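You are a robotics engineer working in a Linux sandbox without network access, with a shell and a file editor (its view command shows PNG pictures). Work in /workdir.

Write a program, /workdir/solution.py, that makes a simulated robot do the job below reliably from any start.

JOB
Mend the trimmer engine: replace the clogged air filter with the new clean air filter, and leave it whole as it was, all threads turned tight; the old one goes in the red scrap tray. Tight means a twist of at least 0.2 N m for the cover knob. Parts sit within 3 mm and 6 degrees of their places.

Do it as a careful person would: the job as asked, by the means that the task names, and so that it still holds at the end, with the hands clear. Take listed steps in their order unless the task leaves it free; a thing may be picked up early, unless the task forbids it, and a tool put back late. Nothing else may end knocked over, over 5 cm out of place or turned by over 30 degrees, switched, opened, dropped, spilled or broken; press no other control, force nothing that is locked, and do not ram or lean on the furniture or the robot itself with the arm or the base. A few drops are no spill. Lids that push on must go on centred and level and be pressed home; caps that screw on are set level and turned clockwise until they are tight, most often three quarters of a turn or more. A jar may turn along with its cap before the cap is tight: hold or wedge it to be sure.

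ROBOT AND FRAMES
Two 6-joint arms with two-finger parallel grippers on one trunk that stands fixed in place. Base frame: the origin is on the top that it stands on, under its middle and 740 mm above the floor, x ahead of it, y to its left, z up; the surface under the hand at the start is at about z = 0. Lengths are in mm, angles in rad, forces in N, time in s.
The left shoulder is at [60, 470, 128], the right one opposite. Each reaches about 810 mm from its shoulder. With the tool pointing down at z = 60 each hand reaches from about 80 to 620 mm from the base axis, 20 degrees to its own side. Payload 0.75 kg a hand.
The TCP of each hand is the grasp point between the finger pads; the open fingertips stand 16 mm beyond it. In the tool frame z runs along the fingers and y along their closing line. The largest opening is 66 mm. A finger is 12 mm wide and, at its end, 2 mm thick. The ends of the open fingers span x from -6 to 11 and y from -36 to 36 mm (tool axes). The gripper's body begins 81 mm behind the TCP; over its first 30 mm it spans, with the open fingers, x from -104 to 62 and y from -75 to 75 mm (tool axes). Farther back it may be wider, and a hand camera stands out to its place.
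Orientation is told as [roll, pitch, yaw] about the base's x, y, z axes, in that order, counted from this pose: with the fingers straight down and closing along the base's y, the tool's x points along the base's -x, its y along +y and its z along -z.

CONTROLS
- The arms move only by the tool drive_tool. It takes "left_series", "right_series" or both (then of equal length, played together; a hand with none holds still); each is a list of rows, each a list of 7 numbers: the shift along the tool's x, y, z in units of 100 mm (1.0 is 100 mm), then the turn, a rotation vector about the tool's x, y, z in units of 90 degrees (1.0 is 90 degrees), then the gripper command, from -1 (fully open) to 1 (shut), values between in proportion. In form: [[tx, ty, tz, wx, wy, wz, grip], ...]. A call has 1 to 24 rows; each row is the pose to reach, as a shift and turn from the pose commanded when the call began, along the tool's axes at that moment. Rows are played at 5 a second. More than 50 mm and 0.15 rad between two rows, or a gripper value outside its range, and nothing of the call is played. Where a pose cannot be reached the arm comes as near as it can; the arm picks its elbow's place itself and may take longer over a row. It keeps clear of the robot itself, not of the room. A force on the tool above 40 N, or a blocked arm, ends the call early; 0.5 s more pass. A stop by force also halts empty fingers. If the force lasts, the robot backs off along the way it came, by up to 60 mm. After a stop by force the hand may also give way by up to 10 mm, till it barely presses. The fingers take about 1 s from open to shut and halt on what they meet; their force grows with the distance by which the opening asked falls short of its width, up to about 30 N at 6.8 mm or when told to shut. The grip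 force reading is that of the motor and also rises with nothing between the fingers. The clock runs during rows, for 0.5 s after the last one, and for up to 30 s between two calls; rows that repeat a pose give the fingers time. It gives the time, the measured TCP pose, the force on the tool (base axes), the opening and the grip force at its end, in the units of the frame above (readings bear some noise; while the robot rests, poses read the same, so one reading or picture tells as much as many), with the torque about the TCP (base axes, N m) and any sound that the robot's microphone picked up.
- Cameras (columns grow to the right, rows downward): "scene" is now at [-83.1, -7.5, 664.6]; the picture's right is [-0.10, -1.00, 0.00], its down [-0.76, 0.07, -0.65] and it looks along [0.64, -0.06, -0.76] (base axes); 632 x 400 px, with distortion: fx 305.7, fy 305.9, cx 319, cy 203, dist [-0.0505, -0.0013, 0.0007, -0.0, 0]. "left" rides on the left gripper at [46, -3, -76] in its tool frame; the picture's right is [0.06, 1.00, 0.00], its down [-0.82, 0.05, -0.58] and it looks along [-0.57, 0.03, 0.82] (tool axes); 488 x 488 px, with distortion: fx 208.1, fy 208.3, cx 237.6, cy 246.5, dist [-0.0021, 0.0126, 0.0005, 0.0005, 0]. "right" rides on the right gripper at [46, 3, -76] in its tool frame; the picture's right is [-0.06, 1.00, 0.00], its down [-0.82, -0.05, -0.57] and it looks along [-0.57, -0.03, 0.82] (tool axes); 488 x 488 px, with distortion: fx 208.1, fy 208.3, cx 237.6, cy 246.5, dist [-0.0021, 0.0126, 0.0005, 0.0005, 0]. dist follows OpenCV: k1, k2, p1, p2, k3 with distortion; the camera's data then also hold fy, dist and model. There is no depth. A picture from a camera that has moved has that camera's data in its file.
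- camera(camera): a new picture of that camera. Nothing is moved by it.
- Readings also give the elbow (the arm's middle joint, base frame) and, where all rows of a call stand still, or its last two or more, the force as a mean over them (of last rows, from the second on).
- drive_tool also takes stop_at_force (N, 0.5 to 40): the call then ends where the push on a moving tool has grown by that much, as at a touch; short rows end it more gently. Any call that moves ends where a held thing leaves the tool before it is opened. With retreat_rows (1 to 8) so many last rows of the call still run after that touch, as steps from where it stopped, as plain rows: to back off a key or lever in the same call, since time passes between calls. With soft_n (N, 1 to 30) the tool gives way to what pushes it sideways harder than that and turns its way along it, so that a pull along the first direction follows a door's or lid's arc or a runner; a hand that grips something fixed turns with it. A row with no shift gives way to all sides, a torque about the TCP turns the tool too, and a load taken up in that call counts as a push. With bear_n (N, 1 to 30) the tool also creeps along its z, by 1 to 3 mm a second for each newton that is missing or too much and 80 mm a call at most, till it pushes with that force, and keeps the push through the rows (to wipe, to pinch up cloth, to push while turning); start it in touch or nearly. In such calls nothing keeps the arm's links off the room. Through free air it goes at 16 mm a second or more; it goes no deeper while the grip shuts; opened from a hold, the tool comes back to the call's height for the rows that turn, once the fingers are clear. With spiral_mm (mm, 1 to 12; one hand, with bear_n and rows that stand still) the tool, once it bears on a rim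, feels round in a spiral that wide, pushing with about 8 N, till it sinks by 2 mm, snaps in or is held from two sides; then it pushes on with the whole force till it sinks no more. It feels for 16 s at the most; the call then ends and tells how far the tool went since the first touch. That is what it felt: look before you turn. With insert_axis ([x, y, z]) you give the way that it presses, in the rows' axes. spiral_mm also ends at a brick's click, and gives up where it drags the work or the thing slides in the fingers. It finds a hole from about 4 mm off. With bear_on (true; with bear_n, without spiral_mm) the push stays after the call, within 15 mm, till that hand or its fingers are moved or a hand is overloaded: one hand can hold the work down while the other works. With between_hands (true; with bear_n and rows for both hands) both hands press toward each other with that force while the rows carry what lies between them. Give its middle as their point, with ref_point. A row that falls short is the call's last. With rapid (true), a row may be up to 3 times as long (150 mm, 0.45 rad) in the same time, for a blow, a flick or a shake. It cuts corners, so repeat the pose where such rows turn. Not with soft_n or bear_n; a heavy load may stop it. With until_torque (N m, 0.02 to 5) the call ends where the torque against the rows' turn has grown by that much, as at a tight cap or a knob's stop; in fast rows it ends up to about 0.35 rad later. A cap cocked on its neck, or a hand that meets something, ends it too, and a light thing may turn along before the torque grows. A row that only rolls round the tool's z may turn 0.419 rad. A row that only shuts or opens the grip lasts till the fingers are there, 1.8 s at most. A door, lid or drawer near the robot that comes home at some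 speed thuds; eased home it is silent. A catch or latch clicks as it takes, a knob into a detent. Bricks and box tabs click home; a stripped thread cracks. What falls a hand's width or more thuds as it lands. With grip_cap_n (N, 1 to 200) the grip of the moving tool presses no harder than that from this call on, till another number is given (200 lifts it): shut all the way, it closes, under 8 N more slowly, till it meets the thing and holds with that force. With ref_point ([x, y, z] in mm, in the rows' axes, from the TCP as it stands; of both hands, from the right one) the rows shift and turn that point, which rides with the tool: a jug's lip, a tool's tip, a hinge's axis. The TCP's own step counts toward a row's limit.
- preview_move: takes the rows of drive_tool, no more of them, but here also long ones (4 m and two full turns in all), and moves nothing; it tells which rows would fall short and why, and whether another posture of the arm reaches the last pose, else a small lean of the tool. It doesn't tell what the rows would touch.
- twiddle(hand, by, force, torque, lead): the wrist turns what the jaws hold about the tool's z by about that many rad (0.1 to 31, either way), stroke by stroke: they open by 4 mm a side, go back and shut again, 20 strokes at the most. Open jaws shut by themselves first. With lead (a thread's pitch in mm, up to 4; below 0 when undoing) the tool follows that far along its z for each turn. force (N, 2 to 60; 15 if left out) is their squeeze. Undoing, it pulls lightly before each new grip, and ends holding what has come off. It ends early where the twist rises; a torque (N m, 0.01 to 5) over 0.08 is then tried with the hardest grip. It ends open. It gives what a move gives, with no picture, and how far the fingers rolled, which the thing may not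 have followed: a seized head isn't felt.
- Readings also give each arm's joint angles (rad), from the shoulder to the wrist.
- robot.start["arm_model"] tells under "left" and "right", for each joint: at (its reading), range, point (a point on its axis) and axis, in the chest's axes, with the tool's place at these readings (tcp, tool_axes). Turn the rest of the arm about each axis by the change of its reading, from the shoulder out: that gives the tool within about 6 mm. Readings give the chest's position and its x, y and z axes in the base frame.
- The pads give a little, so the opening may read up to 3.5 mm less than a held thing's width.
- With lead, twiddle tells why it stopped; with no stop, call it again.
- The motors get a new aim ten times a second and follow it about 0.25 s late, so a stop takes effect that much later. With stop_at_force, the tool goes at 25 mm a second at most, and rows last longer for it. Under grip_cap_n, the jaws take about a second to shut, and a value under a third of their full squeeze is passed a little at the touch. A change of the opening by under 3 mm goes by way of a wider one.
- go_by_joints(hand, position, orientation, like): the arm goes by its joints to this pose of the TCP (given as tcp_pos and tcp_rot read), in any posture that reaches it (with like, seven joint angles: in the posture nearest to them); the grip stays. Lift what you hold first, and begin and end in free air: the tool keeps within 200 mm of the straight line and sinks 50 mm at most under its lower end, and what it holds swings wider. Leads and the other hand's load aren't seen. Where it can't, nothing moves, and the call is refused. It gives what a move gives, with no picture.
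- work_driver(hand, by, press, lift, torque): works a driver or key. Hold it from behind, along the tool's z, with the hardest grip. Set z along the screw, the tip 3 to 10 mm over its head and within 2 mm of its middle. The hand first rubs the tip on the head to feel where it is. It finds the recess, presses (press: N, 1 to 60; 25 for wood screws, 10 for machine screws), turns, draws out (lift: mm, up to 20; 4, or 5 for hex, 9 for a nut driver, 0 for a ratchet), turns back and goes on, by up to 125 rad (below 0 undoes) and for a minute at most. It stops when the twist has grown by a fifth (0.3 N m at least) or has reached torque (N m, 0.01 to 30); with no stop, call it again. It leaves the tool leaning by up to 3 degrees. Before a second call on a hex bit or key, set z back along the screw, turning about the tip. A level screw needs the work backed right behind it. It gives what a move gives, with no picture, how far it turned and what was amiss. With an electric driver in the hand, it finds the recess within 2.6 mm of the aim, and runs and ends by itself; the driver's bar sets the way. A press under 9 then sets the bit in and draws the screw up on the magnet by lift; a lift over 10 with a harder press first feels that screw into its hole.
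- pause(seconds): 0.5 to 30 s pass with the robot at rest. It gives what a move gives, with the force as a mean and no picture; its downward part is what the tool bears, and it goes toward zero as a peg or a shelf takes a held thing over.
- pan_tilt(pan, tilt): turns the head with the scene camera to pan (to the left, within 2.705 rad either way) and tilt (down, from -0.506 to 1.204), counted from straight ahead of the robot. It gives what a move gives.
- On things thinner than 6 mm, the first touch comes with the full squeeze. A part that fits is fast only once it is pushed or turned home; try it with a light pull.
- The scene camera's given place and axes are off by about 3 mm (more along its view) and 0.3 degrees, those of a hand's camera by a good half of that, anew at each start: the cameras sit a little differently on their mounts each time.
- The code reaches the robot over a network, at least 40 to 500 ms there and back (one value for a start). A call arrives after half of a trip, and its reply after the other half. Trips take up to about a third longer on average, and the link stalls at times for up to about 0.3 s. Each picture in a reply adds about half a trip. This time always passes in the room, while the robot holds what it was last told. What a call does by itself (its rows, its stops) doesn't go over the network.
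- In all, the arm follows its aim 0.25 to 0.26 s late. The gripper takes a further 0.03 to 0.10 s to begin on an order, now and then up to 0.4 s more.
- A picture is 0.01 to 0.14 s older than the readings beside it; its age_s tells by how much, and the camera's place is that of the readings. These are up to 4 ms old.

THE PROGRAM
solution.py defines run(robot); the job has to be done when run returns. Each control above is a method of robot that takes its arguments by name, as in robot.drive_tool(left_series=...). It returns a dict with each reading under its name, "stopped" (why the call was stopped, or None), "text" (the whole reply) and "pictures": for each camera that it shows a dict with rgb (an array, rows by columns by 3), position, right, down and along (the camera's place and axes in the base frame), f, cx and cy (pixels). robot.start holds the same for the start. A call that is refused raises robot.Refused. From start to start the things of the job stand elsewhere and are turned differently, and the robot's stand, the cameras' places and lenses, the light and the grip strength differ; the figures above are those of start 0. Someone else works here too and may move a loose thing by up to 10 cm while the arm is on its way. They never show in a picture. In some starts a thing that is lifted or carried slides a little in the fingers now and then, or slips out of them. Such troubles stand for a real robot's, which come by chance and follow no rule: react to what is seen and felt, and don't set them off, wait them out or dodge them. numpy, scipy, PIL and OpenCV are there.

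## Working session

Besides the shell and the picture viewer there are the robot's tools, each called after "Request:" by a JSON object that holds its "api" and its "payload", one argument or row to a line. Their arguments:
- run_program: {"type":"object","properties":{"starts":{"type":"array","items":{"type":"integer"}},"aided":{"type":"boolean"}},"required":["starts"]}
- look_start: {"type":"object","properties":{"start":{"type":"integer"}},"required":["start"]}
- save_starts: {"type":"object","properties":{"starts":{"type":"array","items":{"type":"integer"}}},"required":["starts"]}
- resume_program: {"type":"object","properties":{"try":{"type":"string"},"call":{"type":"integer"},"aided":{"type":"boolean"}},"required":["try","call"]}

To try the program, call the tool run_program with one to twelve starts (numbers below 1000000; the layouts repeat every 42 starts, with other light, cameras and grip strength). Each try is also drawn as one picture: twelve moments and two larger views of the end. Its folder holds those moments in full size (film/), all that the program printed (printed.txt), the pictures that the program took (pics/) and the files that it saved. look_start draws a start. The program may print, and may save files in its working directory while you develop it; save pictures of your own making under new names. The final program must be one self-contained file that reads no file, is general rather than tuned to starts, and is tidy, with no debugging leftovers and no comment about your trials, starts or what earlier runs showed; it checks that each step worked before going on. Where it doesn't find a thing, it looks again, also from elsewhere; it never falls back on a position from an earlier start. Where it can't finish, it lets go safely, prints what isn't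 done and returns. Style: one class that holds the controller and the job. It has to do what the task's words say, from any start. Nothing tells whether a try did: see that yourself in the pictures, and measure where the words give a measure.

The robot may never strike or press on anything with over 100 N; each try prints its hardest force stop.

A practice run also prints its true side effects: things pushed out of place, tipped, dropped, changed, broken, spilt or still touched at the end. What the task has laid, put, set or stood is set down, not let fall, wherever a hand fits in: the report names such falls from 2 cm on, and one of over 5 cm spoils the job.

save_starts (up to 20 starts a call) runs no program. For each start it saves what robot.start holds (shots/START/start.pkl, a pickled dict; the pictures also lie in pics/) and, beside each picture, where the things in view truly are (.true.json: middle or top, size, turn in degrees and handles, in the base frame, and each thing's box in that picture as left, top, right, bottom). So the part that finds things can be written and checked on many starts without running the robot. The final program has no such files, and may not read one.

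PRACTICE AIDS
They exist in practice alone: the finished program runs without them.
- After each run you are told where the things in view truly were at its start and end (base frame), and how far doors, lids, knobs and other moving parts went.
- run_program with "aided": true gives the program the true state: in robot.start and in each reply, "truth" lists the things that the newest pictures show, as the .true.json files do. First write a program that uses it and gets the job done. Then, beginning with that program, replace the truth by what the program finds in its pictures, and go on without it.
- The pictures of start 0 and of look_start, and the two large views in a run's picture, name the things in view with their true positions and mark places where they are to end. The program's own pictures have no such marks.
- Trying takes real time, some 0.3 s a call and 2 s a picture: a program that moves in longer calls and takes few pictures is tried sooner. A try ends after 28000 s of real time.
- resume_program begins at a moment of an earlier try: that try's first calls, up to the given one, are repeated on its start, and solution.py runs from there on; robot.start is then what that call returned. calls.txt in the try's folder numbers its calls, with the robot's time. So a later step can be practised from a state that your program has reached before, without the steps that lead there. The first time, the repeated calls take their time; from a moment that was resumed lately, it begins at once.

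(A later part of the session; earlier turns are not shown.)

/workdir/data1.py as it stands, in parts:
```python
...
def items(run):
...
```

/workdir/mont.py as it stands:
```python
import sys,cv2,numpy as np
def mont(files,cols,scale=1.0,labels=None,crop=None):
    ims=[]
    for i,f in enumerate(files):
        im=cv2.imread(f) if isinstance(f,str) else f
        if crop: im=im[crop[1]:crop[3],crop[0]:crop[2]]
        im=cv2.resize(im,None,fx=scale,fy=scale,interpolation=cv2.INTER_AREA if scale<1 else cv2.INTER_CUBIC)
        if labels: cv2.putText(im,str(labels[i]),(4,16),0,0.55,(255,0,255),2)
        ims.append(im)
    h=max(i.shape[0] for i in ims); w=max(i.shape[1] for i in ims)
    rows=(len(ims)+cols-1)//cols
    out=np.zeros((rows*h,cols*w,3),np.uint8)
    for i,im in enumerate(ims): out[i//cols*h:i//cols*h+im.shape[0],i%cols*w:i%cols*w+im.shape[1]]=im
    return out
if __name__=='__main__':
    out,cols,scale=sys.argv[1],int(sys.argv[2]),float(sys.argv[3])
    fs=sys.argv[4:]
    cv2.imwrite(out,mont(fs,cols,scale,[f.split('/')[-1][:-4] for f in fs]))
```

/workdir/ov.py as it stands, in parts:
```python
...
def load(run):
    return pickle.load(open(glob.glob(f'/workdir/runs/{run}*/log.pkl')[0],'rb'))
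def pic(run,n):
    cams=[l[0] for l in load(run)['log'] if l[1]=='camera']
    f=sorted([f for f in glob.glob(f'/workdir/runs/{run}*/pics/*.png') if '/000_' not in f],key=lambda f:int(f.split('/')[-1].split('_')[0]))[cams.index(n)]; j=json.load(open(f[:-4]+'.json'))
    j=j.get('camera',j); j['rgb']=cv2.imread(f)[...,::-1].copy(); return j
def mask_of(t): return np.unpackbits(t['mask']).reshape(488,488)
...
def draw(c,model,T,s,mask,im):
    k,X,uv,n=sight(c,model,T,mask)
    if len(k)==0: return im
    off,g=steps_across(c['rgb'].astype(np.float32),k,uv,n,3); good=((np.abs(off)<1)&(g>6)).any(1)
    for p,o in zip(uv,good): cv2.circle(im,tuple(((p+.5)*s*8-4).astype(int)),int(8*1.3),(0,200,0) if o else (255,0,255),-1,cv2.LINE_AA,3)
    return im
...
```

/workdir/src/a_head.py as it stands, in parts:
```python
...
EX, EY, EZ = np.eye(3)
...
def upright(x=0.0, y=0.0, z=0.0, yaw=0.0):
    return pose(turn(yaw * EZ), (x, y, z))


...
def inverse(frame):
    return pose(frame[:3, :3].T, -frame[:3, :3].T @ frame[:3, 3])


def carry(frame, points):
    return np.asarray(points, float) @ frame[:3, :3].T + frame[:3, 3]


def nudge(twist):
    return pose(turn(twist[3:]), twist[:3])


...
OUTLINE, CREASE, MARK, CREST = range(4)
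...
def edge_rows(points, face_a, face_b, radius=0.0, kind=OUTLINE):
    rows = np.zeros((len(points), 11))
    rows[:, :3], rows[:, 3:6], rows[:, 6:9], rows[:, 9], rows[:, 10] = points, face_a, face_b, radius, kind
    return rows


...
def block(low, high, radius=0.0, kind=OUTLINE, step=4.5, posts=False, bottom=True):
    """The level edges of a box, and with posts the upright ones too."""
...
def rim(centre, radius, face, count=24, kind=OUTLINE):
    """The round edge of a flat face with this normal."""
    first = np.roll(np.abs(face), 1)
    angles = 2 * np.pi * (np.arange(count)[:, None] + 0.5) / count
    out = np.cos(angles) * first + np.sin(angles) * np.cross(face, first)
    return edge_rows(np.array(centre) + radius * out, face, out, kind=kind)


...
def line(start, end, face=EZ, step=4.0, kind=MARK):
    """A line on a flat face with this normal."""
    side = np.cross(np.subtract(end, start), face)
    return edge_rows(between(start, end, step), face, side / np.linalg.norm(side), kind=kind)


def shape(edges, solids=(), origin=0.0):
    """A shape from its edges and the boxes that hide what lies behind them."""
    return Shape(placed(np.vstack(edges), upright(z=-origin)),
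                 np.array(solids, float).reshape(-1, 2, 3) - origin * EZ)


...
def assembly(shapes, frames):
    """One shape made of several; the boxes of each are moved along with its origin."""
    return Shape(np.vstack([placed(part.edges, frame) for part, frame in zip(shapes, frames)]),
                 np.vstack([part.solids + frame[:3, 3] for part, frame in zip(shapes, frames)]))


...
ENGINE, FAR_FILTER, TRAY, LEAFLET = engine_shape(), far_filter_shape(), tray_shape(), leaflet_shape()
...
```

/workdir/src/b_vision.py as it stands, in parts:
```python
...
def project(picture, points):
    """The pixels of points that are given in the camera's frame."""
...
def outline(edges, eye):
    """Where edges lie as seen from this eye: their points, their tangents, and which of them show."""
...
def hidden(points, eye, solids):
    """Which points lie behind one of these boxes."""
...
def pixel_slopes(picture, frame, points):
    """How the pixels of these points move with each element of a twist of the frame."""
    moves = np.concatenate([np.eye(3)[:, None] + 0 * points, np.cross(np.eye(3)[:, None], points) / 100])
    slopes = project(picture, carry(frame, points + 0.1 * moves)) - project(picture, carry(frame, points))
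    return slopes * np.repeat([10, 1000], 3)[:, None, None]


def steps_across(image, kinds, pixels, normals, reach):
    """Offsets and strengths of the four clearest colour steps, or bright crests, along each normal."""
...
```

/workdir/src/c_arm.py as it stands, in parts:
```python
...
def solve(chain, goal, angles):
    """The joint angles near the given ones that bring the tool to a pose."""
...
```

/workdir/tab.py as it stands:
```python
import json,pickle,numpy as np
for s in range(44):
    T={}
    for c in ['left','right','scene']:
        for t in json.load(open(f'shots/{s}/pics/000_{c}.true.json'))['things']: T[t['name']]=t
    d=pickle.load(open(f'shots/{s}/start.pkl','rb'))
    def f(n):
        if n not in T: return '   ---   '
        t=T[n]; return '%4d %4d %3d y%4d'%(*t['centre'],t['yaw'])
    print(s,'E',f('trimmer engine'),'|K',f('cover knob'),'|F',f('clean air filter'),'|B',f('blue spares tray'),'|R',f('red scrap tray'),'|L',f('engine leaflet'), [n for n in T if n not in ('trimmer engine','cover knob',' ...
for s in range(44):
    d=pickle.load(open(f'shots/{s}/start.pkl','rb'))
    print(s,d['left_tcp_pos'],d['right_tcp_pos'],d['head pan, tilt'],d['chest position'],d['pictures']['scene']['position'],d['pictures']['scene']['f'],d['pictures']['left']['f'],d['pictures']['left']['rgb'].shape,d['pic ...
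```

```bash
cd /workdir; cat ov.py; cat dev.py | head -120; python3 tab.py | head -44
```

```text
# ov.py RUN n[:crop] ... : overlays of traces
import sys,pickle,json,glob
exec(''.join(open(f'/workdir/src/{n}.py').read() for n in('a_head','b_vision','c_arm')))
from mont import mont
np.set_printoptions(precision=2,suppress=True,linewidth=200)
import functools
@functools.lru_cache(8)
def load(run):
    return pickle.load(open(glob.glob(f'/workdir/runs/{run}*/log.pkl')[0],'rb'))
def pic(run,n):
    cams=[l[0] for l in load(run)['log'] if l[1]=='camera']
    f=sorted([f for f in glob.glob(f'/workdir/runs/{run}*/pics/*.png') if '/000_' not in f],key=lambda f:int(f.split('/')[-1].split('_')[0]))[cams.index(n)]; j=json.load(open(f[:-4]+'.json'))
    j=j.get('camera',j); j['rgb']=cv2.imread(f)[...,::-1].copy(); return j
def mask_of(t): return np.unpackbits(t['mask']).reshape(488,488)
def model_of(t): return Shape(*t['model']) if t['model'] else TRAY if t['name']=='tray' else PARTS[t['name']].shape
def draw(c,model,T,s,mask,im):
    k,X,uv,n=sight(c,model,T,mask)
    if len(k)==0: return im
    off,g=steps_across(c['rgb'].astype(np.float32),k,uv,n,3); good=((np.abs(off)<1)&(g>6)).any(1)
    for p,o in zip(uv,good): cv2.circle(im,tuple(((p+.5)*s*8-4).astype(int)),int(8*1.3),(0,200,0) if o else (255,0,255),-1,cv2.LINE_AA,3)
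    return im
def overlay(run,L,n,s=1.0,crop=None):
    c=pic(run,n); im=cv2.resize(c['rgb'][...,::-1],None,fx=s,fy=s,interpolation=cv2.INTER_CUBIC)
    for t in L['traces']:
        if t['n']==n: draw(c,model_of(t),t['fit'][0],s,mask_of(t),im)
    if crop: im=im[int(crop[1]*s):int(crop[3]*s),int(crop[0]*s):int(crop[2]*s)]
    return im
if __name__=='__main__':
    run,s,cols=sys.argv[1],float(sys.argv[2]),int(sys.argv[3]); L=load(run); a=sys.argv[4:]; crop=None
    if ',' in a[0]: crop=list(map(int,a.pop(0).split(',')))
    cv2.imwrite('/workdir/v/a.png',mont([overlay(run,L,int(n),s,crop) for n in a],cols,1,a))
from vis1 import *; import pickle,glob,json
from mont import mont
R0=np.diag([-1.,1.,-1.])
def rpy(r,p,y): return Rotation.from_euler('xyz',[r,p,y]).as_matrix()@R0
def draw(c,shape,T,s=2,mask=None,im=None):
    if im is None: im=cv2.resize(c['rgb'][...,::-1],None,fx=s,fy=s,interpolation=cv2.INTER_CUBIC)
    i,X,uv,n=sight(c,shape,T,mask)
    if len(i)==0: return im
    off,g=steps_across(c['rgb'].astype(np.float32),uv,n,3,shape[0][i,10]==3)
    good=((np.abs(off)<1)&(g>6)).any(1)
    for p,k in zip(uv,good): cv2.circle(im,tuple(((p+.5)*s*8-4).astype(int)),int(8*1.3),(0,200,0) if k else (255,0,255),-1,cv2.LINE_AA,3)
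    return im
def mount(side):
    s=1 if side=='left' else -1
    return pose(Rotation.from_matrix(np.array([[0.0597*s,0.9982,0],[-.8167,.0489*s,-.575],[-.574,.0344*s,.8181]]).T).as_matrix(),(46.4,-2.9*s,-76.5))
def bundle(V,build,par,prior,sigs=(3,3,2,2,2,1.3,1.3,1.3,.9,.9,.7,.7,.7),pcov=None):
    keys=list(par); P0=dict(par); par=dict(par); pr=np.array([prior.get(k,4) for k in keys])
    for sg in sigs:
        S=np.diag(1/pr**2); b=-S@np.array([par[k]-P0[k] for k in keys]); keep=[]; Ms={}
        for c in V:
            if c['state'] not in Ms: Ms[c['state']]=[build(par,c['state'])]+[build({**par,k:par[k]+.002},c['state']) for k in keys]
            sh=Ms[c['state']][0]; T=c['T']; eye=inverse(T)[:3,3]
            i,X,uv,n=sight(c,sh,T,c['mask']); off,g=steps_across(c['rgb'].astype(np.float32),uv,n,int(2*sg+2),sh[0][i,10]==3)
            J=np.stack([np.sum((project(c,carry(T@nudge(e),X))-uv)*n,1)/e.max() for e in np.diag([.1]*3+[1e-3]*3)],1)
            Jp=np.stack([np.sum((project(c,carry(T,outline(m[0][i],eye)[0]))-uv)*n,1)/.002 if len(m[0])==len(sh[0]) else np.zeros(len(i)) for m in Ms[c['state']][1:]],1)
            w0=g**2/(g**2+10**2); w=w0*np.exp(-off**2/(2*sg*sg)); w/=w.sum(1,keepdims=True)+.15; ws=w.sum(1)[:,None]; r=(w*off).sum(1)
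            A=J.T@(J*ws); jr=J.T@r
            if 'cov' in c: Pi=np.linalg.inv(c['cov']); A=A+Pi; jr=jr-Pi@twist_of(inverse(c['T0'])@T)
            else: A=A+np.diag([.01]*3+[400]*3)
            Bm=J.T@(Jp*ws); Ai=np.linalg.inv(A)
            S=S+Jp.T@(Jp*ws)-Bm.T@Ai@Bm; b=b+Jp.T@r-Bm.T@Ai@jr; keep.append((Ai,Bm,jr)); c['s']=(w0*np.exp(-off**2/2)).max(1).mean()
        d=np.linalg.solve(S,b)*1.25
        for k,x in zip(keys,d): par[k]+=x
        for c,(Ai,Bm,jr) in zip(V,keep): c['T']=c['T']@nudge(Ai@(jr*1.25-Bm@d))
    sd=np.sqrt(np.diag(np.linalg.inv(S)))
    print(' '.join(f'{k}={par[k]:.1f}({s:.1f})' for k,s in zip(keys,sd))); print('support',np.mean([c['s'] for c in V]).round(3),np.sort([c['s'] for c in V])[:8].round(2))
    return {k:float(v) for k,v in par.items()}
0 E  261    4  99 y-102 |K  274   56 186 y-102 |F  385  313  15 y -69 |B  385  313   6 y -69 |R  259 -286   6 y -83 |L  529 -269 133 y -90 []
1 E  277   93  99 y -67 |K  257  142 186 y -67 |F  497  242  11 y  21 |B  345  345   6 y -77 |R  354 -212   6 y-120 |L    ---    []
2 E  178   41  99 y -74 |K  165   92 186 y -74 |F  407  223  11 y 127 |B  278  365   6 y -88 |R  251 -228   6 y -81 |L  510 -218 133 y -95 []
3 E  261   45  99 y -71 |K  246   96 186 y -71 |F  241  352  15 y  65 |B  262  326   6 y -96 |R  311 -262   6 y-107 |L  549 -316 133 y -85 []
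4 E  323   33  99 y-116 |K  348   80 186 y-116 |F  354  305  15 y-148 |B  354  319   6 y-104 |R  340 -250   6 y-110 |L  563 -339 133 y -88 []
5 E  207   21  99 y -58 |K  180   67 186 y -58 |F  375  326  15 y -46 |B  394  334   6 y -93 |R  324 -268   6 y -68 |L  547 -302 133 y -91 []
6 E  241  -30  99 y -97 |K  249   22 186 y -97 |F  386  321  15 y -95 |B  386  321   6 y -95 |R  278 -266   6 y -78 |L  519 -203 133 y -90 []
7 E  256   10  99 y-131 |K  293   48 186 y-131 |F  352  304  15 y  47 |B  376  289   6 y-102 |R  248 -259   6 y -98 |L  530 -239 133 y -87 []
8 E  251   36  99 y -50 |K  218   77 186 y -50 |F  210  244  11 y  85 |B  406  382   6 y-100 |R  283 -227   6 y -76 |L  548 -241 133 y -99 []
9 E  217   38  99 y -64 |K  195   86 186 y -64 |F  324  217  11 y  94 |B  259  389   6 y -95 |R  200 -215   6 y-111 |L  494 -273 133 y -92 []
10 E  238   57  99 y -94 |K  244  109 186 y -94 |F  288  294  15 y-151 |B  299  316   6 y -56 |R  269 -266   6 y -74 |L  541 -248 133 y -89 []
11 E  227   85  99 y -63 |K  204  134 186 y -63 |F  279  371  15 y  18 |B  244  387   6 y -90 |R  331 -236   6 y-122 |L    ---    []
12 E  333  101  99 y -38 |K  292  135 186 y -38 |F  306  302  15 y -84 |B  333  353   6 y -84 |R  213 -195   6 y -71 |L  502 -273 133 y -85 []
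13 E  307   38  99 y-157 |K  356   57 186 y-157 |F  319  258  15 y 115 |B  297  274   6 y-118 |R  287 -257   6 y-103 |L  540 -335 133 y -85 []
14 E  157    5  99 y -93 |K  162   57 186 y -93 |F  318   88  11 y  52 |B  330  244   6 y -79 |R  205 -291   6 y -72 |L  512 -353 133 y -96 []
15 E  293   14  99 y -77 |K  283   66 186 y -77 |F  236  206  11 y -67 |B  269  329   6 y -65 |R  326 -237   6 y-115 |L  567 -322 133 y -90 []
16 E  175  -18  99 y -78 |K  166   34 186 y -78 |F  252  244  15 y-172 |B  288  254   6 y -67 |R  221 -319   6 y -71 |L  488 -344 133 y -88 []
17 E  198   32  99 y-104 |K  213   83 186 y-104 |F  377  159  11 y  56 |B  352  335   6 y -96 |R  332 -211   6 y -82 |L  607 -271 133 y -86 []
18 E  300   24  99 y -92 |K  304   77 186 y -92 |F  296  204  11 y -19 |B  332  375   6 y -58 |R  261 -247   6 y -78 |L  525 -271 133 y -92 []
19 E  215   10  99 y-131 |K  251   49 186 y-131 |F  341  345  15 y-143 |B  333  312   6 y -64 |R  266 -266   6 y -90 |L  556 -205 133 y -97 []
20 E  213   52  99 y-105 |K  229  103 186 y-105 |F  293  329  15 y  40 |B  312  339   6 y -77 |R  271 -208   6 y-103 |L  537 -272 133 y -95 []
21 E  237   38  99 y-101 |K  250   89 186 y-101 |F  387  335  15 y  56 |B  408  332   6 y -81 |R  315 -233   6 y -76 |L  560 -283 133 y -95 []
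22 E  258   32  99 y -82 |K  253   85 186 y -82 |F  247  302  15 y -90 |B  287  292   6 y -56 |R  221 -227   6 y-101 |L  506 -288 133 y -93 []
23 E  208    9  99 y -84 |K  204   62 186 y -84 |F  396  310  15 y-149 |B  373  323   6 y-126 |R  318 -243   6 y -76 |L  555 -313 133 y -94 []
24 E  183   78  99 y -94 |K  189  130 186 y -94 |F  280  304  15 y-163 |B  247  316   6 y -85 |R  228 -178   6 y-102 |L  506 -283 133 y -85 []
25 E  158   -6  99 y -90 |K  159   47 186 y -90 |F  302  153  11 y-111 |B  280  319   6 y -73 |R  215 -233   6 y -98 |L  491 -242 133 y -83 []
26 E  247  -39  99 y-102 |K  260   13 186 y-102 |F  280  211  15 y -58 |B  279  251   6 y -56 |R  199 -314   6 y -61 |L  489 -275 133 y -84 []
27 E  181   54  99 y -72 |K  167  105 186 y -72 |F  256  319  15 y -24 |B  275  349   6 y -78 |R  200 -244   6 y-113 |L  484 -249 133 y -93 []
28 E  236   81  99 y -85 |K  233  134 186 y -85 |F  347  336  15 y -71 |B  347  336   6 y -71 |R  206 -181   6 y -86 |L  529 -224 133 y -91 []
29 E  199   57  99 y-102 |K  212  108 186 y-102 |F  349  286  15 y-126 |B  326  312   6 y -82 |R  272 -299   6 y -83 |L  518 -328 133 y -94 []
30 E  211   48  99 y-133 |K  248   86 186 y-133 |F  251  363  15 y 100 |B  270  338   6 y -73 |R  274 -265   6 y -97 |L  566 -286 133 y -95 []
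31 E  202  -35  99 y -56 |K  174   10 186 y -56 |F  393  -71  11 y 176 |B  285  263   6 y -75 |R  266 -345   6 y-114 |L  541 -366 133 y -97 ['blue t-shirt']
32 E  219   37  99 y -49 |K  186   79 186 y -49 |F  333  274  15 y  82 |B  323  296   6 y-103 |R  317 -220   6 y-104 |L  556 -248 133 y -90 []
33 E  270   -7  99 y -63 |K  248   41 186 y -63 |F  250  271  15 y 128 |B  245  300   6 y-106 |R  260 -269   6 y-100 |L  477 -390 133 y -89 []
34 E  263  -13  99 y-115 |K  287   35 186 y-115 |F  257  303  15 y-148 |B  237  288   6 y-126 |R  276 -344   6 y-109 |L  509 -288 133 y -87 []
35 E  319  -42  99 y-141 |K  362  -11 186 y-141 |F  388  213  15 y -40 |B  368  214   6 y -58 |R  278 -359   6 y -74 |L  543 -420 133 y -96 ['blue t-shirt']
36 E  328   16  99 y -69 |K  310   67 186 y -69 |F  166   42  11 y 176 |B  320  278   6 y -63 |R  281 -298   6 y -82 |L  509 -379 133 y -89 []
37 E  213   32  99 y -61 |K  189   79 186 y -61 |F  315  390  15 y -90 |B  331  367   6 y -80 |R  303 -234   6 y -70 |L  562 -198 133 y -92 []
38 E  242   27  99 y-147 |K  287   54 186 y-147 |F  354  270  15 y  36 |B  334  290   6 y -80 |R  324 -210   6 y-102 |L  543 -246 133 y -88 []
39 E  235    9  99 y -76 |K  224   61 186 y -76 |F  380  349  15 y-177 |B  352  338   6 y-106 |R  243 -252   6 y -87 |L  553 -243 133 y -91 []
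40 E  318  115  99 y -43 |K  281  153 186 y -43 |F  219  389  15 y  14 |B  245  368   6 y-111 |R    ---    |L  490 -278 133 y -90 []
41 E  325   47  99 y -90 |K  328  100 186 y -90 |F  176  187  11 y 172 |B  350  379   6 y -66 |R  220 -218   6 y -83 |L  525 -258 133 y -91 []
42 E  261    4  99 y-102 |K  274   56 186 y-102 |F  386  312  15 y -69 |B  386  312   6 y -69 |R  259 -286   6 y -83 |L  528 -269 133 y -90 []
43 E  277   93  99 y -67 |K  257  142 186 y -67 |F  497  242  11 y  21 |B  345  345   6 y -77 |R  354 -212   6 y-120 |L    ---    []
```

```bash
cd /workdir; grep -n "" runs/014_start6/printed.txt | sed -n '150,196p' | cut -c1-220; rm -f v/a.png; python3 ov.py 014_start6 3.5 2 130,170,350,430 178 175 139 143
```

```text
150:    p115 engine/ sup 0.70 n 122 strain 1 [0.  0.2 0. ] [ 0.1 -0.   0.1]
151:      = TE [241.0, -29.0] -96.0
152:[lift_off right old] n=116 t=222
153:    d117 t226 r to [252.  24. 221.] err [-0.9 -2.1 -0.4] [-0.5 -0.   0. ] F [-5.0, -15.9, -6.4] w 44.6 n 11 
154:    p118 old/right sup 0.71 n 179 strain 1 [-0.   0.  -0.5] [-1.6 -0.9  0.8]
155:    p118 engine/ sup 0.83 n 76 strain 1 [-0.1  0.5 -0.3] [-0.  0. -0.]
156:      = old [ 2.3 -1.  54. ] [-1.7 -1.4] yaw 0.7 inhand [0.3 0.2 5.4] [13.1 -0.9] TE [241.0, -29.0] -96.0 T old [248.0, 22.0, 204.0] -96.0 0 est [251.5  21.  204.4]
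157:    d121 t238 r to [ 275. -266.  161.] err [-2.4  0.   0.7] [-0.2  0.8 -0.3] F [0.2, 0.2, 3.4] w 44.6 n 43 
158:    p122 old/right sup 0.72 n 178 strain 3 [ 0.1  0.  -2.1] [ 2.3 -0.2 -0.2]
159:    p122 engine/ sup 0.62 n 20 strain 0 [ 0.8 -2.7 -1.1] [ 0.1 -0.   0.1]
160:    p122 tray/ sup 0.82 n 40 strain 1 [ 3.3 -0.6  1.7] [ 0.1 -0.2  0.7]
161:      = inhand [-0.2  0.3  7.4] [10.8 -1. ] T old [269.0, -262.0, 143.0] 11.0 5 est [ 270.9 -264.3  142.3]
162:[set_down old] n=122 t=238
163:    d123 t241 r to [ 276. -267.   69.] err [ 0.4 -2.  -4.4] [0.6 0.2 0.1] F [0.3, -0.4, 3.7] w 44.6 n 4 
164:    p124 old/right sup 0.66 n 181 strain 0 [ 0.1 -0.1 -0.2] [ 0.2  0.  -0. ]
165:    p124 engine/ sup 0.00 n 0 strain 0 [0. 0. 0.] [0. 0. 0.]
166:      = inhand [-0.3  0.4  7.5] [10.7 -1. ] T old [274.0, -265.0, 46.0] 12.0 3 est [ 276.3 -267.3   45.7]
167:    d125 t244 r to [ 276. -266.   48.] err [-1.4 -0.4 -3.9] [ 0.3 -0.1  0. ] F [1.2, 0.2, 2.6] w 44.6 n 3 
168:    ! 126 ["stopped in row 8 (right hand): the force on the tool changed by as much as was asked; the commanded pose now lies on the row's lin"]
169:    d126 t246 r to [ 276. -266.   24.] err [-2.5  0.5  7.9] [ 0.1 -0.1 -0.1] F [0.1, 0.8, -0.9] w 44.6 n 11 STOP
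170:    d128 t249 r to [ 273. -266.   62.] err [ 0.4 -0.4 -1.5] [ 0.4 -0.5  0.2] F [0.6, 0.5, -6.3] w 62.5 n 3 
171:    p129 engine/ sup 0.00 n 0 strain 0 [0. 0. 0.] [0. 0. 0.]
172:    p129 old/table sup 0.63 n 188 strain 3 [-0.2  0.1 -2.5] [-0.7  0.  -0.9]
173:      = T old [272.0, -263.0, 15.0] 12.0 0 est [ 273.7 -264.5   13.5]
174:[plan new] n=129 t=249
175:   -> ['left', ([0.0, 0.0, 4.0], 0, [0.0, 0.0]), ([253.0, 23.0, 161.0], 84, [0.0, 0.0]), True] 0.0s
176:[reach_for left new] n=129 t=249
177:    d130 t253 r to [ 260. -423.  310.] err [-1.7 -1.4  1.4] [-0.3 -0.4  0.4] F [-0.2, 0.5, -3.4] w 62.5 n 12 
178:    d131 t256 l to [393. 321. 101.] err [-1.4  1.5 -1. ] [-0.2  0.5 -0.1] F [-6.3, 2.9, -0.3] w 66.1 n 10 
179:    p132 engine/ sup 0.00 n 0 strain 0 [0. 0. 0.] [0. 0. 0.]
180:    p132 new/table sup 0.77 n 193 strain 5 [ 0.   2.5 -0. ] [-1.   0.1  0.1]
181:      = T new [386.0, 321.0, 15.0] -95.0 0 est [390.6 321.1  10.6]
182:    d133 t259 l to [391. 321.  54.] err [-0.5 -1.3  0.1] [-0.2  0.3 -0.2] F [1.4, 0.1, 3.3] w 63.0 n 3 
183:    p134 engine/ sup 0.00 n 0 strain 0 [0. 0. 0.] [0. 0. 0.]
184:    p134 new/table sup 0.77 n 207 strain 12 [ 0.2 -1.2  1. ] [-1.6  0.1 -0.3]
185:      = T new [386.0, 321.0, 15.0] -95.0 0 est [390.2 321.7  10.4]
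186:    d135 t262 l to [390. 322.  25.] err [-0.1 -0.1 -2. ] [-0.2 -0.1  0.3] F [0.5, -0.8, 2.9] w 63.0 n 6 
187:    d136 t263 l to [390. 322.  25.] err [ 0.  -0.7 -1.6] [ 0.1  0.1 -0. ] F [-1.1, -0.2, -4.2] w 63.0 n 1 
188:    p137 engine/ sup 0.00 n 0 strain 0 [0. 0. 0.] [0. 0. 0.]
189:    p137 new/table sup 0.73 n 217 strain 11 [-0.8 -0.2  0. ] [-1.4 -0.1  0.1]
190:      = T new [386.0, 321.0, 15.0] -95.0 0 est [389.4 321.7  10. ]
191:[lift_off left new] n=138 t=266
192:    d139 t268 l to [390. 321.  60.] err [ 0.6  0.  -2.5] [-0.1  0.3 -0.3] F [0.3, -0.3, -6.5] w 44.4 n 8 
193:    p140 new/left sup 0.76 n 193 strain 1 [-0.4  0.2  0.8] [-1.6 -0.8  0.5]
194:    p140 engine/ sup 0.00 n 0 strain 0 [0. 0. 0.] [0. 0. 0.]
195:      = inhand [1.3 0.3 3.3] [ 2.1 -1.2] T new [386.0, 321.0, 49.0] -95.0 1 est [390.  321.5  43.4]
196:[thread_on new] n=140 t=268Traceback (most recent call last):
  File "/workdir/ov.py", line 31, in <module>
    cv2.imwrite('/workdir/v/a.png',mont([overlay(run,L,int(n),s,crop) for n in a],cols,1,a))
                                         ~~~~~~~^^^^^^^^^^^^^^^^^^^^^
  File "/workdir/ov.py", line 23, in overlay
    c=pic(run,n); im=cv2.resize(c['rgb'][...,::-1],None,fx=s,fy=s,interpolation=cv2.INTER_CUBIC)
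  File "/workdir/ov.py", line 12, in pic
    f=sorted([f for f in glob.glob(f'/workdir/runs/{run}*/pics/*.png') if '/000_' not in f],key=lambda f:int(f.split('/')[-1].split('_')[0]))[cams.index(n)]; j=json.load(open(f[:-4]+'.json'))
                                                                                                                                              ~~~~~~~~~~^^^
ValueError: 139 is not in list
```

View /workdir/v/a.png

```text
The path /workdir/v/a.png does not exist. Please provide a valid path.
```

```bash
cd /workdir; rm -f v/a.png; python3 ov.py 014_start6 3.5 2 130,170,350,400 178 175 140 143
```

```text
(no output)
```

View /workdir/v/a.png

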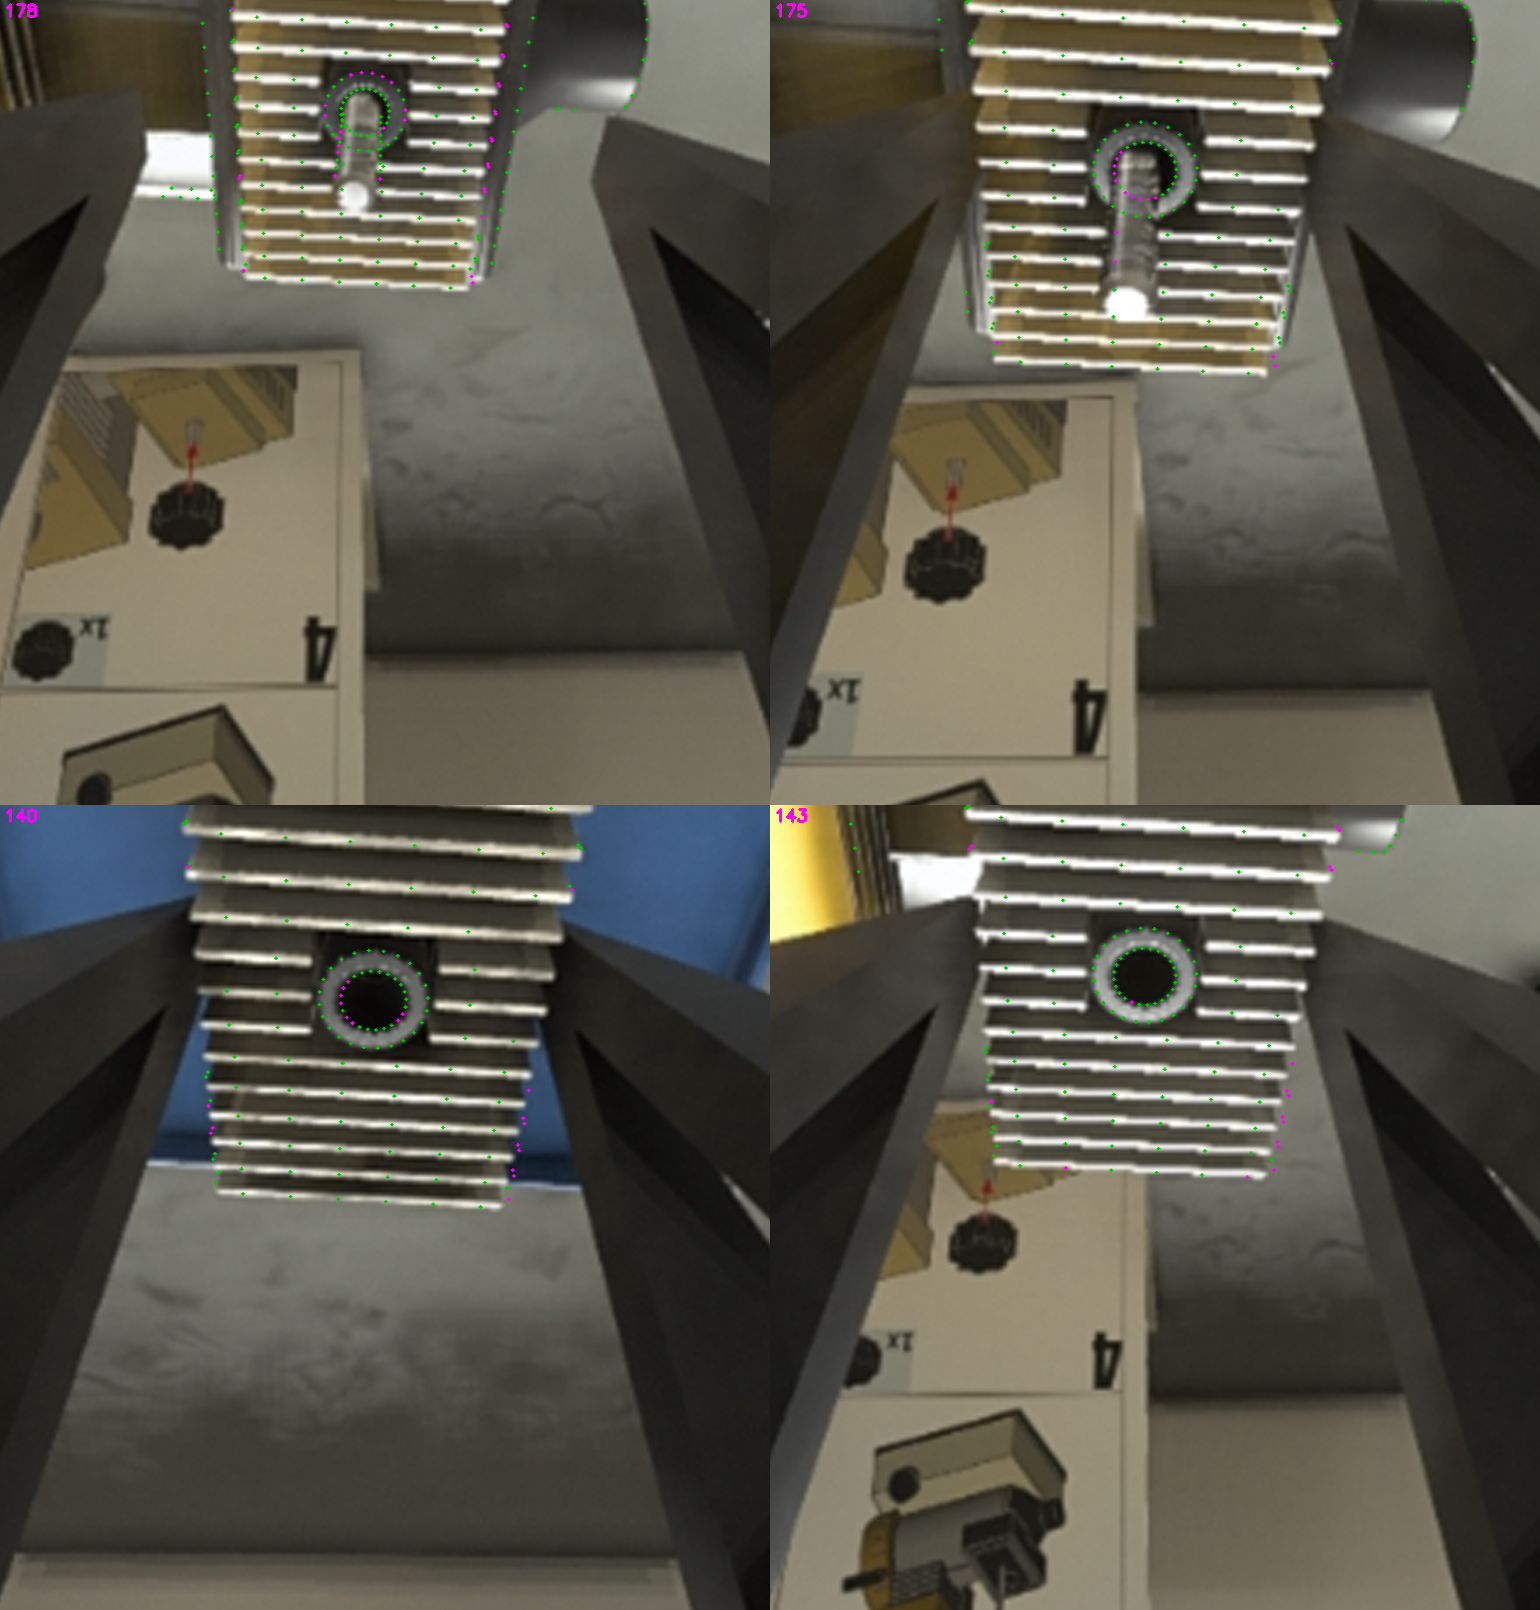

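```bash
cd /workdir; cat > bun.py <<'EOF'
from ov import *
def sight_i(picture, model, frame, mask=None):
    e=model.edges.copy(); kinds=e[:,10].copy()
    e[:,10]=kinds  # index trick below
    eye = inverse(frame)[:3, 3]
    points, tangent, shows = outline(model.edges, eye)
    seen = carry(frame, points); pixels = project(picture, seen)
    height, width = picture["rgb"].shape[:2]
    index = np.flatnonzero(shows & (seen[:, 2] > 20) & (pixels > 3).all(1) & (pixels < (width - 4, height - 4)).all(1))
    if mask is not None: index = index[mask[pixels[index, 1].astype(int), pixels[index, 0].astype(int)] == 0]
    index = index[~hidden(points[index], eye, model.solids)]
    along = project(picture, carry(frame, points[index] + 0.5 * tangent[index])) - pixels[index]
    length = np.linalg.norm(along, axis=1, keepdims=True) + 1e-9
    keep = length[:, 0] * seen[index, 2] > 0.12 * picture["f"]; index = index[keep]
    return index, points[index], pixels[index], (along[:, ::-1] * (-1, 1) / length)[keep]
def bundle(V,build,par,prior,sigs=(1.5,1.3,1.3,.9,.9,.9,.7,.7,.7,.7,.7,.7)):
    keys=list(par); P0=dict(par); par=dict(par); pr=np.array([prior.get(k,prior.get(k.split('_')[0],2)) for k in keys])
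    for sg in sigs:
        S=np.diag(1/pr**2); b=-S@np.array([par[k]-P0[k] for k in keys]); keep=[]; Ms={}
        for c in V:
            if c['state'] not in Ms: Ms[c['state']]=[build(par,c['state'])]+[build({**par,k:par[k]+.002},c['state']) if '_' not in k or k.endswith('_'+c['state']) else None for k in keys]
            sh=Ms[c['state']][0]; T=c['T']; eye=inverse(T)[:3,3]
            i,X,uv,n=sight_i(c,sh,T,c['mask']); off,g=steps_across(c['rgb'].astype(np.float32),sh.edges[i,10],uv,n,int(2*sg+2))
            J=np.sum(pixel_slopes(c,T,X)*n,2).T
            Jp=np.stack([np.sum((project(c,carry(T,outline(m.edges[i],eye)[0]))-uv)*n,1)/.002 if m is not None and len(m.edges)==len(sh.edges) else np.zeros(len(i)) for m in Ms[c['state']][1:]],1)
            w0=g**2/(g**2+10**2); w=w0*np.exp(-off**2/(2*sg*sg)); w/=w.sum(1,keepdims=True)+.15; ws=w.sum(1)[:,None]; r=(w*off).sum(1)
            A=J.T@(J*ws)+np.diag([.01]*3+[400]*3); jr=J.T@r
            Bm=J.T@(Jp*ws); Ai=np.linalg.inv(A)
            S=S+Jp.T@(Jp*ws)-Bm.T@Ai@Bm; b=b+Jp.T@r-Bm.T@Ai@jr; keep.append((Ai,Bm,jr)); c['s']=(w0*np.exp(-off**2/2)).max(1).mean()
        d=np.linalg.solve(S,b)*1.2
        for k,x in zip(keys,d): par[k]+=x
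        for c,(Ai,Bm,jr) in zip(V,keep): c['T']=c['T']@nudge(Ai@(jr*1.2-Bm@d))
    sd=np.sqrt(np.diag(np.linalg.inv(S)))
    print(' '.join(f'{k}={par[k]:.2f}({s:.2f})' for k,s in zip(keys,sd))); print('support',np.mean([c['s'] for c in V]).round(3),np.sort([c['s'] for c in V])[:8].round(2))
    return {k:float(v) for k,v in par.items()}
def view(run,n,name='engine',state=''):
    t=[t for t in load(run)['traces'] if t['n']==n and t['name']==name][-1]
    c=pic(run,n); c.update(T=t['fit'][0],mask=mask_of(t),state=state,tag=f'{run}:{n}'); return c
EOF
for r in 013_start0 014_start0 014_start6; do echo $r; grep -E "^\[|p[0-9]+ engine" runs/$r/printed.txt | awk '/reach_for .* (old|new)/{f=1} /lift_off/{f=0} f' | cut -c1-80; done; grep -n "p2[0-9][0-9] new/engine\|^\[" runs/014_start6/printed.txt | tail -12
```

```text
013_start0
[reach_for left old] n=99 t=189
    p101 engine/ sup 0.83 n 218 strain 1 [0.1 0.2 1.6] [ 0.1 -0.2  0.1]
    p103 engine/ sup 0.78 n 144 strain 2 [-0.  -0.3 -0.8] [ 0.  -0.  -0.1]
    p106 engine/ sup 0.77 n 122 strain 2 [ 0.3  0.4 -0.2] [0.1 0.  0.1]
    p108 engine/ sup 0.80 n 122 strain 1 [ 0.3  0.1 -0.2] [0.  0.  0.1]
    p110 engine/ sup 0.77 n 125 strain 3 [ 0.  -0.4 -0.6] [ 0.   0.1 -0.1]
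[reach_for right old] n=121 t=225
    p125 engine/ sup 0.00 n 0 strain 0 [0. 0. 0.] [0. 0. 0.]
[recover ] n=125 t=240
[search old] n=127 t=243
[recover ] n=127 t=243
014_start0
[reach_for left old] n=100 t=184
    p102 engine/ sup 0.82 n 221 strain 1 [0.8 0.  0.2] [ 0.1 -0.5  0.1]
    p104 engine/ sup 0.79 n 144 strain 1 [0.3 0.3 0.5] [ 0.  -0.2 -0. ]
    p106 engine/ sup 0.79 n 140 strain 1 [-0.  -0.1 -0.4] [ 0. -0. -0.]
    p108 engine/ sup 0.77 n 141 strain 6 [-0.5 -0.4 -0.8] [ 0.   0.1 -0. ]
    p111 engine/ sup 0.77 n 116 strain 1 [0.2 0.3 0.3] [0.1 0.1 0. ]
    p113 engine/ sup 0.79 n 131 strain 1 [-0.2  0.2  0.1] [0.1 0.1 0. ]
    p115 engine/ sup 0.76 n 120 strain 0 [-0.1 -0.2  0.1] [-0.  0.  0.]
[reach_for right old] n=126 t=224
    p130 engine/ sup 0.00 n 0 strain 0 [0. 0. 0.] [0. 0. 0.]
    p132 engine/ sup 0.00 n 0 strain 0 [0. 0. 0.] [0. 0. 0.]
[recover ] n=132 t=241
[search old] n=134 t=245
    p138 engine/ sup 0.69 n 154 strain 1 [ 1.1 -0.8  1.2] [ 0.1 -0.1 -0.2]
[visit old] n=138 t=258
    p140 engine/ sup 0.93 n 10 strain 2 [ 1.7 -0.   1. ] [ 0.  -0.1 -0.1]
[visit old] n=140 t=262
    p142 engine/ sup 0.71 n 184 strain 1 [ 0.3  0.5 -0.5] [-0.   0.1  0. ]
[plan old] n=142 t=267
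[recover ] n=142 t=267
[plan old] n=144 t=271
[recover ] n=144 t=271
014_start6
[reach_for right old] n=100 t=196
    p104 engine/ sup 0.78 n 183 strain 0 [-1.1 -6.6  0.6] [-1.   0.1  2.5]
    p106 engine/ sup 0.69 n 135 strain 3 [ 0.3 -1.1  0.3] [-0.  0.  0.]
    p108 engine/ sup 0.74 n 145 strain 1 [-0.4  0.2 -0.1] [-0.   0.1  0.1]
    p111 engine/ sup 0.69 n 123 strain 1 [ 0.2 -0.  -0.2] [ 0.  -0.2 -0. ]
    p113 engine/ sup 0.71 n 122 strain 2 [-0.1 -0.4  0.2] [-0.  -0.1  0. ]
    p115 engine/ sup 0.70 n 122 strain 1 [0.  0.2 0. ] [ 0.1 -0.   0.1]
[reach_for left new] n=129 t=249
    p132 engine/ sup 0.00 n 0 strain 0 [0. 0. 0.] [0. 0. 0.]
    p134 engine/ sup 0.00 n 0 strain 0 [0. 0. 0.] [0. 0. 0.]
    p137 engine/ sup 0.00 n 0 strain 0 [0. 0. 0.] [0. 0. 0.]
[reach_for left new] n=180 t=323
    p182 engine/ sup 0.84 n 253 strain 2 [ 0.3 -0.6  0.4] [-0.2 -0.1  0.1]
    p184 engine/ sup 0.76 n 175 strain 2 [0.4 0.1 0.4] [ 0.1  0.  -0.2]
[reach_for left new] n=210 t=367
    p212 engine/ sup 0.86 n 249 strain 1 [ 0.3 -0.2 -0.1] [-0.1 -0.1  0.2]
    p214 engine/ sup 0.78 n 178 strain 4 [0.4 0.5 1.2] [ 0.1 -0.1 -0.2]
    p217 engine/ sup 0.77 n 137 strain 2 [-0.3 -0.4 -0.4] [-0.1  0.2 -0.1]
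    p219 engine/ sup 0.79 n 148 strain 1 [ 0.2 -0.   0. ] [ 0.   0.1 -0.1]
    p221 engine/ sup 0.77 n 140 strain 2 [-0.  -0.4  0.1] [-0.1  0.  -0.1]
270:[plan new] n=180 t=323
272:[reach_for left new] n=180 t=323
280:[lift_off left new] n=186 t=331
285:[thread_on new] n=188 t=334
320:    p208 new/engine sup 0.80 n 198 strain 3 [-0.4 -0.  -2.4] [-2.4 -0.  -0.2]
323:[recover ] n=208 t=362
325:[plan new] n=210 t=367
327:[reach_for left new] n=210 t=367
344:[lift_off left new] n=222 t=381
349:[thread_on new] n=224 t=384
428:    p265 new/engine sup 0.77 n 201 strain 6 [-1.2 -0.5 -3.7] [-2.4 -0.8 -0.5]
431:[recover ] n=265 t=432
```

```bash
cd /workdir; cat > b1.py <<'EOF'
from bun import *
def fshape(p):
    edges = [rim((0, 0, p['rz']), p['r1'], EZ, kind=MARK), rim((0, 0, p['rz']), p['r2'], EZ, kind=MARK),
             block((-p['fx'], -p['fy'], -22), (p['fx'], p['fy'], p['fz']), kind=CREASE, step=3)]
    for pleat in range(-7, 8):
        y, depths = p['len']/7 * pleat, (1.3, 2.6) if abs(pleat) < 7 else (1.5, 4, 7, 10, 13, 16)
        for start, end in [(-20.5, 20.5)] if abs(pleat) > 1 else [(-20.5, -9), (9, 20.5)]:
            edges.append(line((start, y, p['cz']), (end, y, p['cz']), step=7, kind=CREST))
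        for i, j in product((-1, 1), (-1, 1)):
            edges.append(edge_rows([(p['w'] * i, y + 0.5 * j, -depth) for depth in depths], i * EX, j * EY))
    return shape(edges, [((-21.3, -33.3, -21.5), (21.3, 33.3, -0.8))])
def build(p,st):
    if st=='h': return fshape(p)
    return assembly([ENGINE,fshape(p)],[np.eye(4),upright(p['x_'+st],p['y_'+st],22,p['a_'+st]/50)])
if __name__=='__main__':
    V=[view('014_start0',n,state='a') for n in(102,104,106,108,111,113,115)]+[view('013_start0',n,state='a') for n in(101,103,106,108,110)]+[view('014_start6',n,state='b') for n in(104,106,108,111,113,115)]
    V2=[view('014_start6',n,state='c') for n in(178,182,184)]+[view('014_start6',n,state='d') for n in(208,212,214,217,219,221)]+[view('014_start6',265,state='e')]
    base=dict(rz=0,r1=4.1,r2=6.8,fx=22,fy=37.7,fz=-20,len=33.5,cz=0,w=22)
    for W,sts in((V,'ab'),(V2,'cde')):
        par={**base,**{k+'_'+s:0 for k in'xya' for s in sts}}
        par=bundle(W,build,par,dict(fx=.5,fy=.5,fz=.5,x=.7,y=.7))
    cv2.imwrite('v/a.png',mont([draw(c,build(par,c['state']),c['T'],4,c['mask'],cv2.resize(c['rgb'][...,::-1],None,fx=4,fy=4,interpolation=cv2.INTER_CUBIC))[280:1150,560:1350] for c in (V2[0],V2[7])],2,1,['','']))
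EOF
python3 b1.py
```

```text
rz=0.13(0.14) r1=4.26(0.04) r2=6.80(0.03) fx=23.36(0.09) fy=38.33(0.09) fz=-21.82(0.16) len=33.69(0.06) cz=-0.06(0.14) w=21.30(0.06) x_a=-0.07(0.04) x_b=0.47(0.07) y_a=0.15(0.10) y_b=0.04(0.08) a_a=-0.04(0.05) a_b=0.14(0.09)
support 0.777 [0.68 0.69 0.69 0.69 0.72 0.77 0.8  0.8 ]
rz=-0.00(0.32) r1=4.35(0.04) r2=6.68(0.05) fx=23.53(0.11) fy=39.01(0.15) fz=-19.68(0.47) len=33.77(0.11) cz=-0.45(0.31) w=21.37(0.17) x_c=-0.41(0.09) x_d=-0.45(0.05) x_e=0.01(0.15) y_c=-0.11(0.15) y_d=-0.02(0.16) y_e=0.05(0.18) a_c=0.08(0.13) a_d=0.02(0.08) a_e=0.09(0.22)
support 0.831 [0.8  0.82 0.82 0.82 0.83 0.83 0.83 0.85]
```

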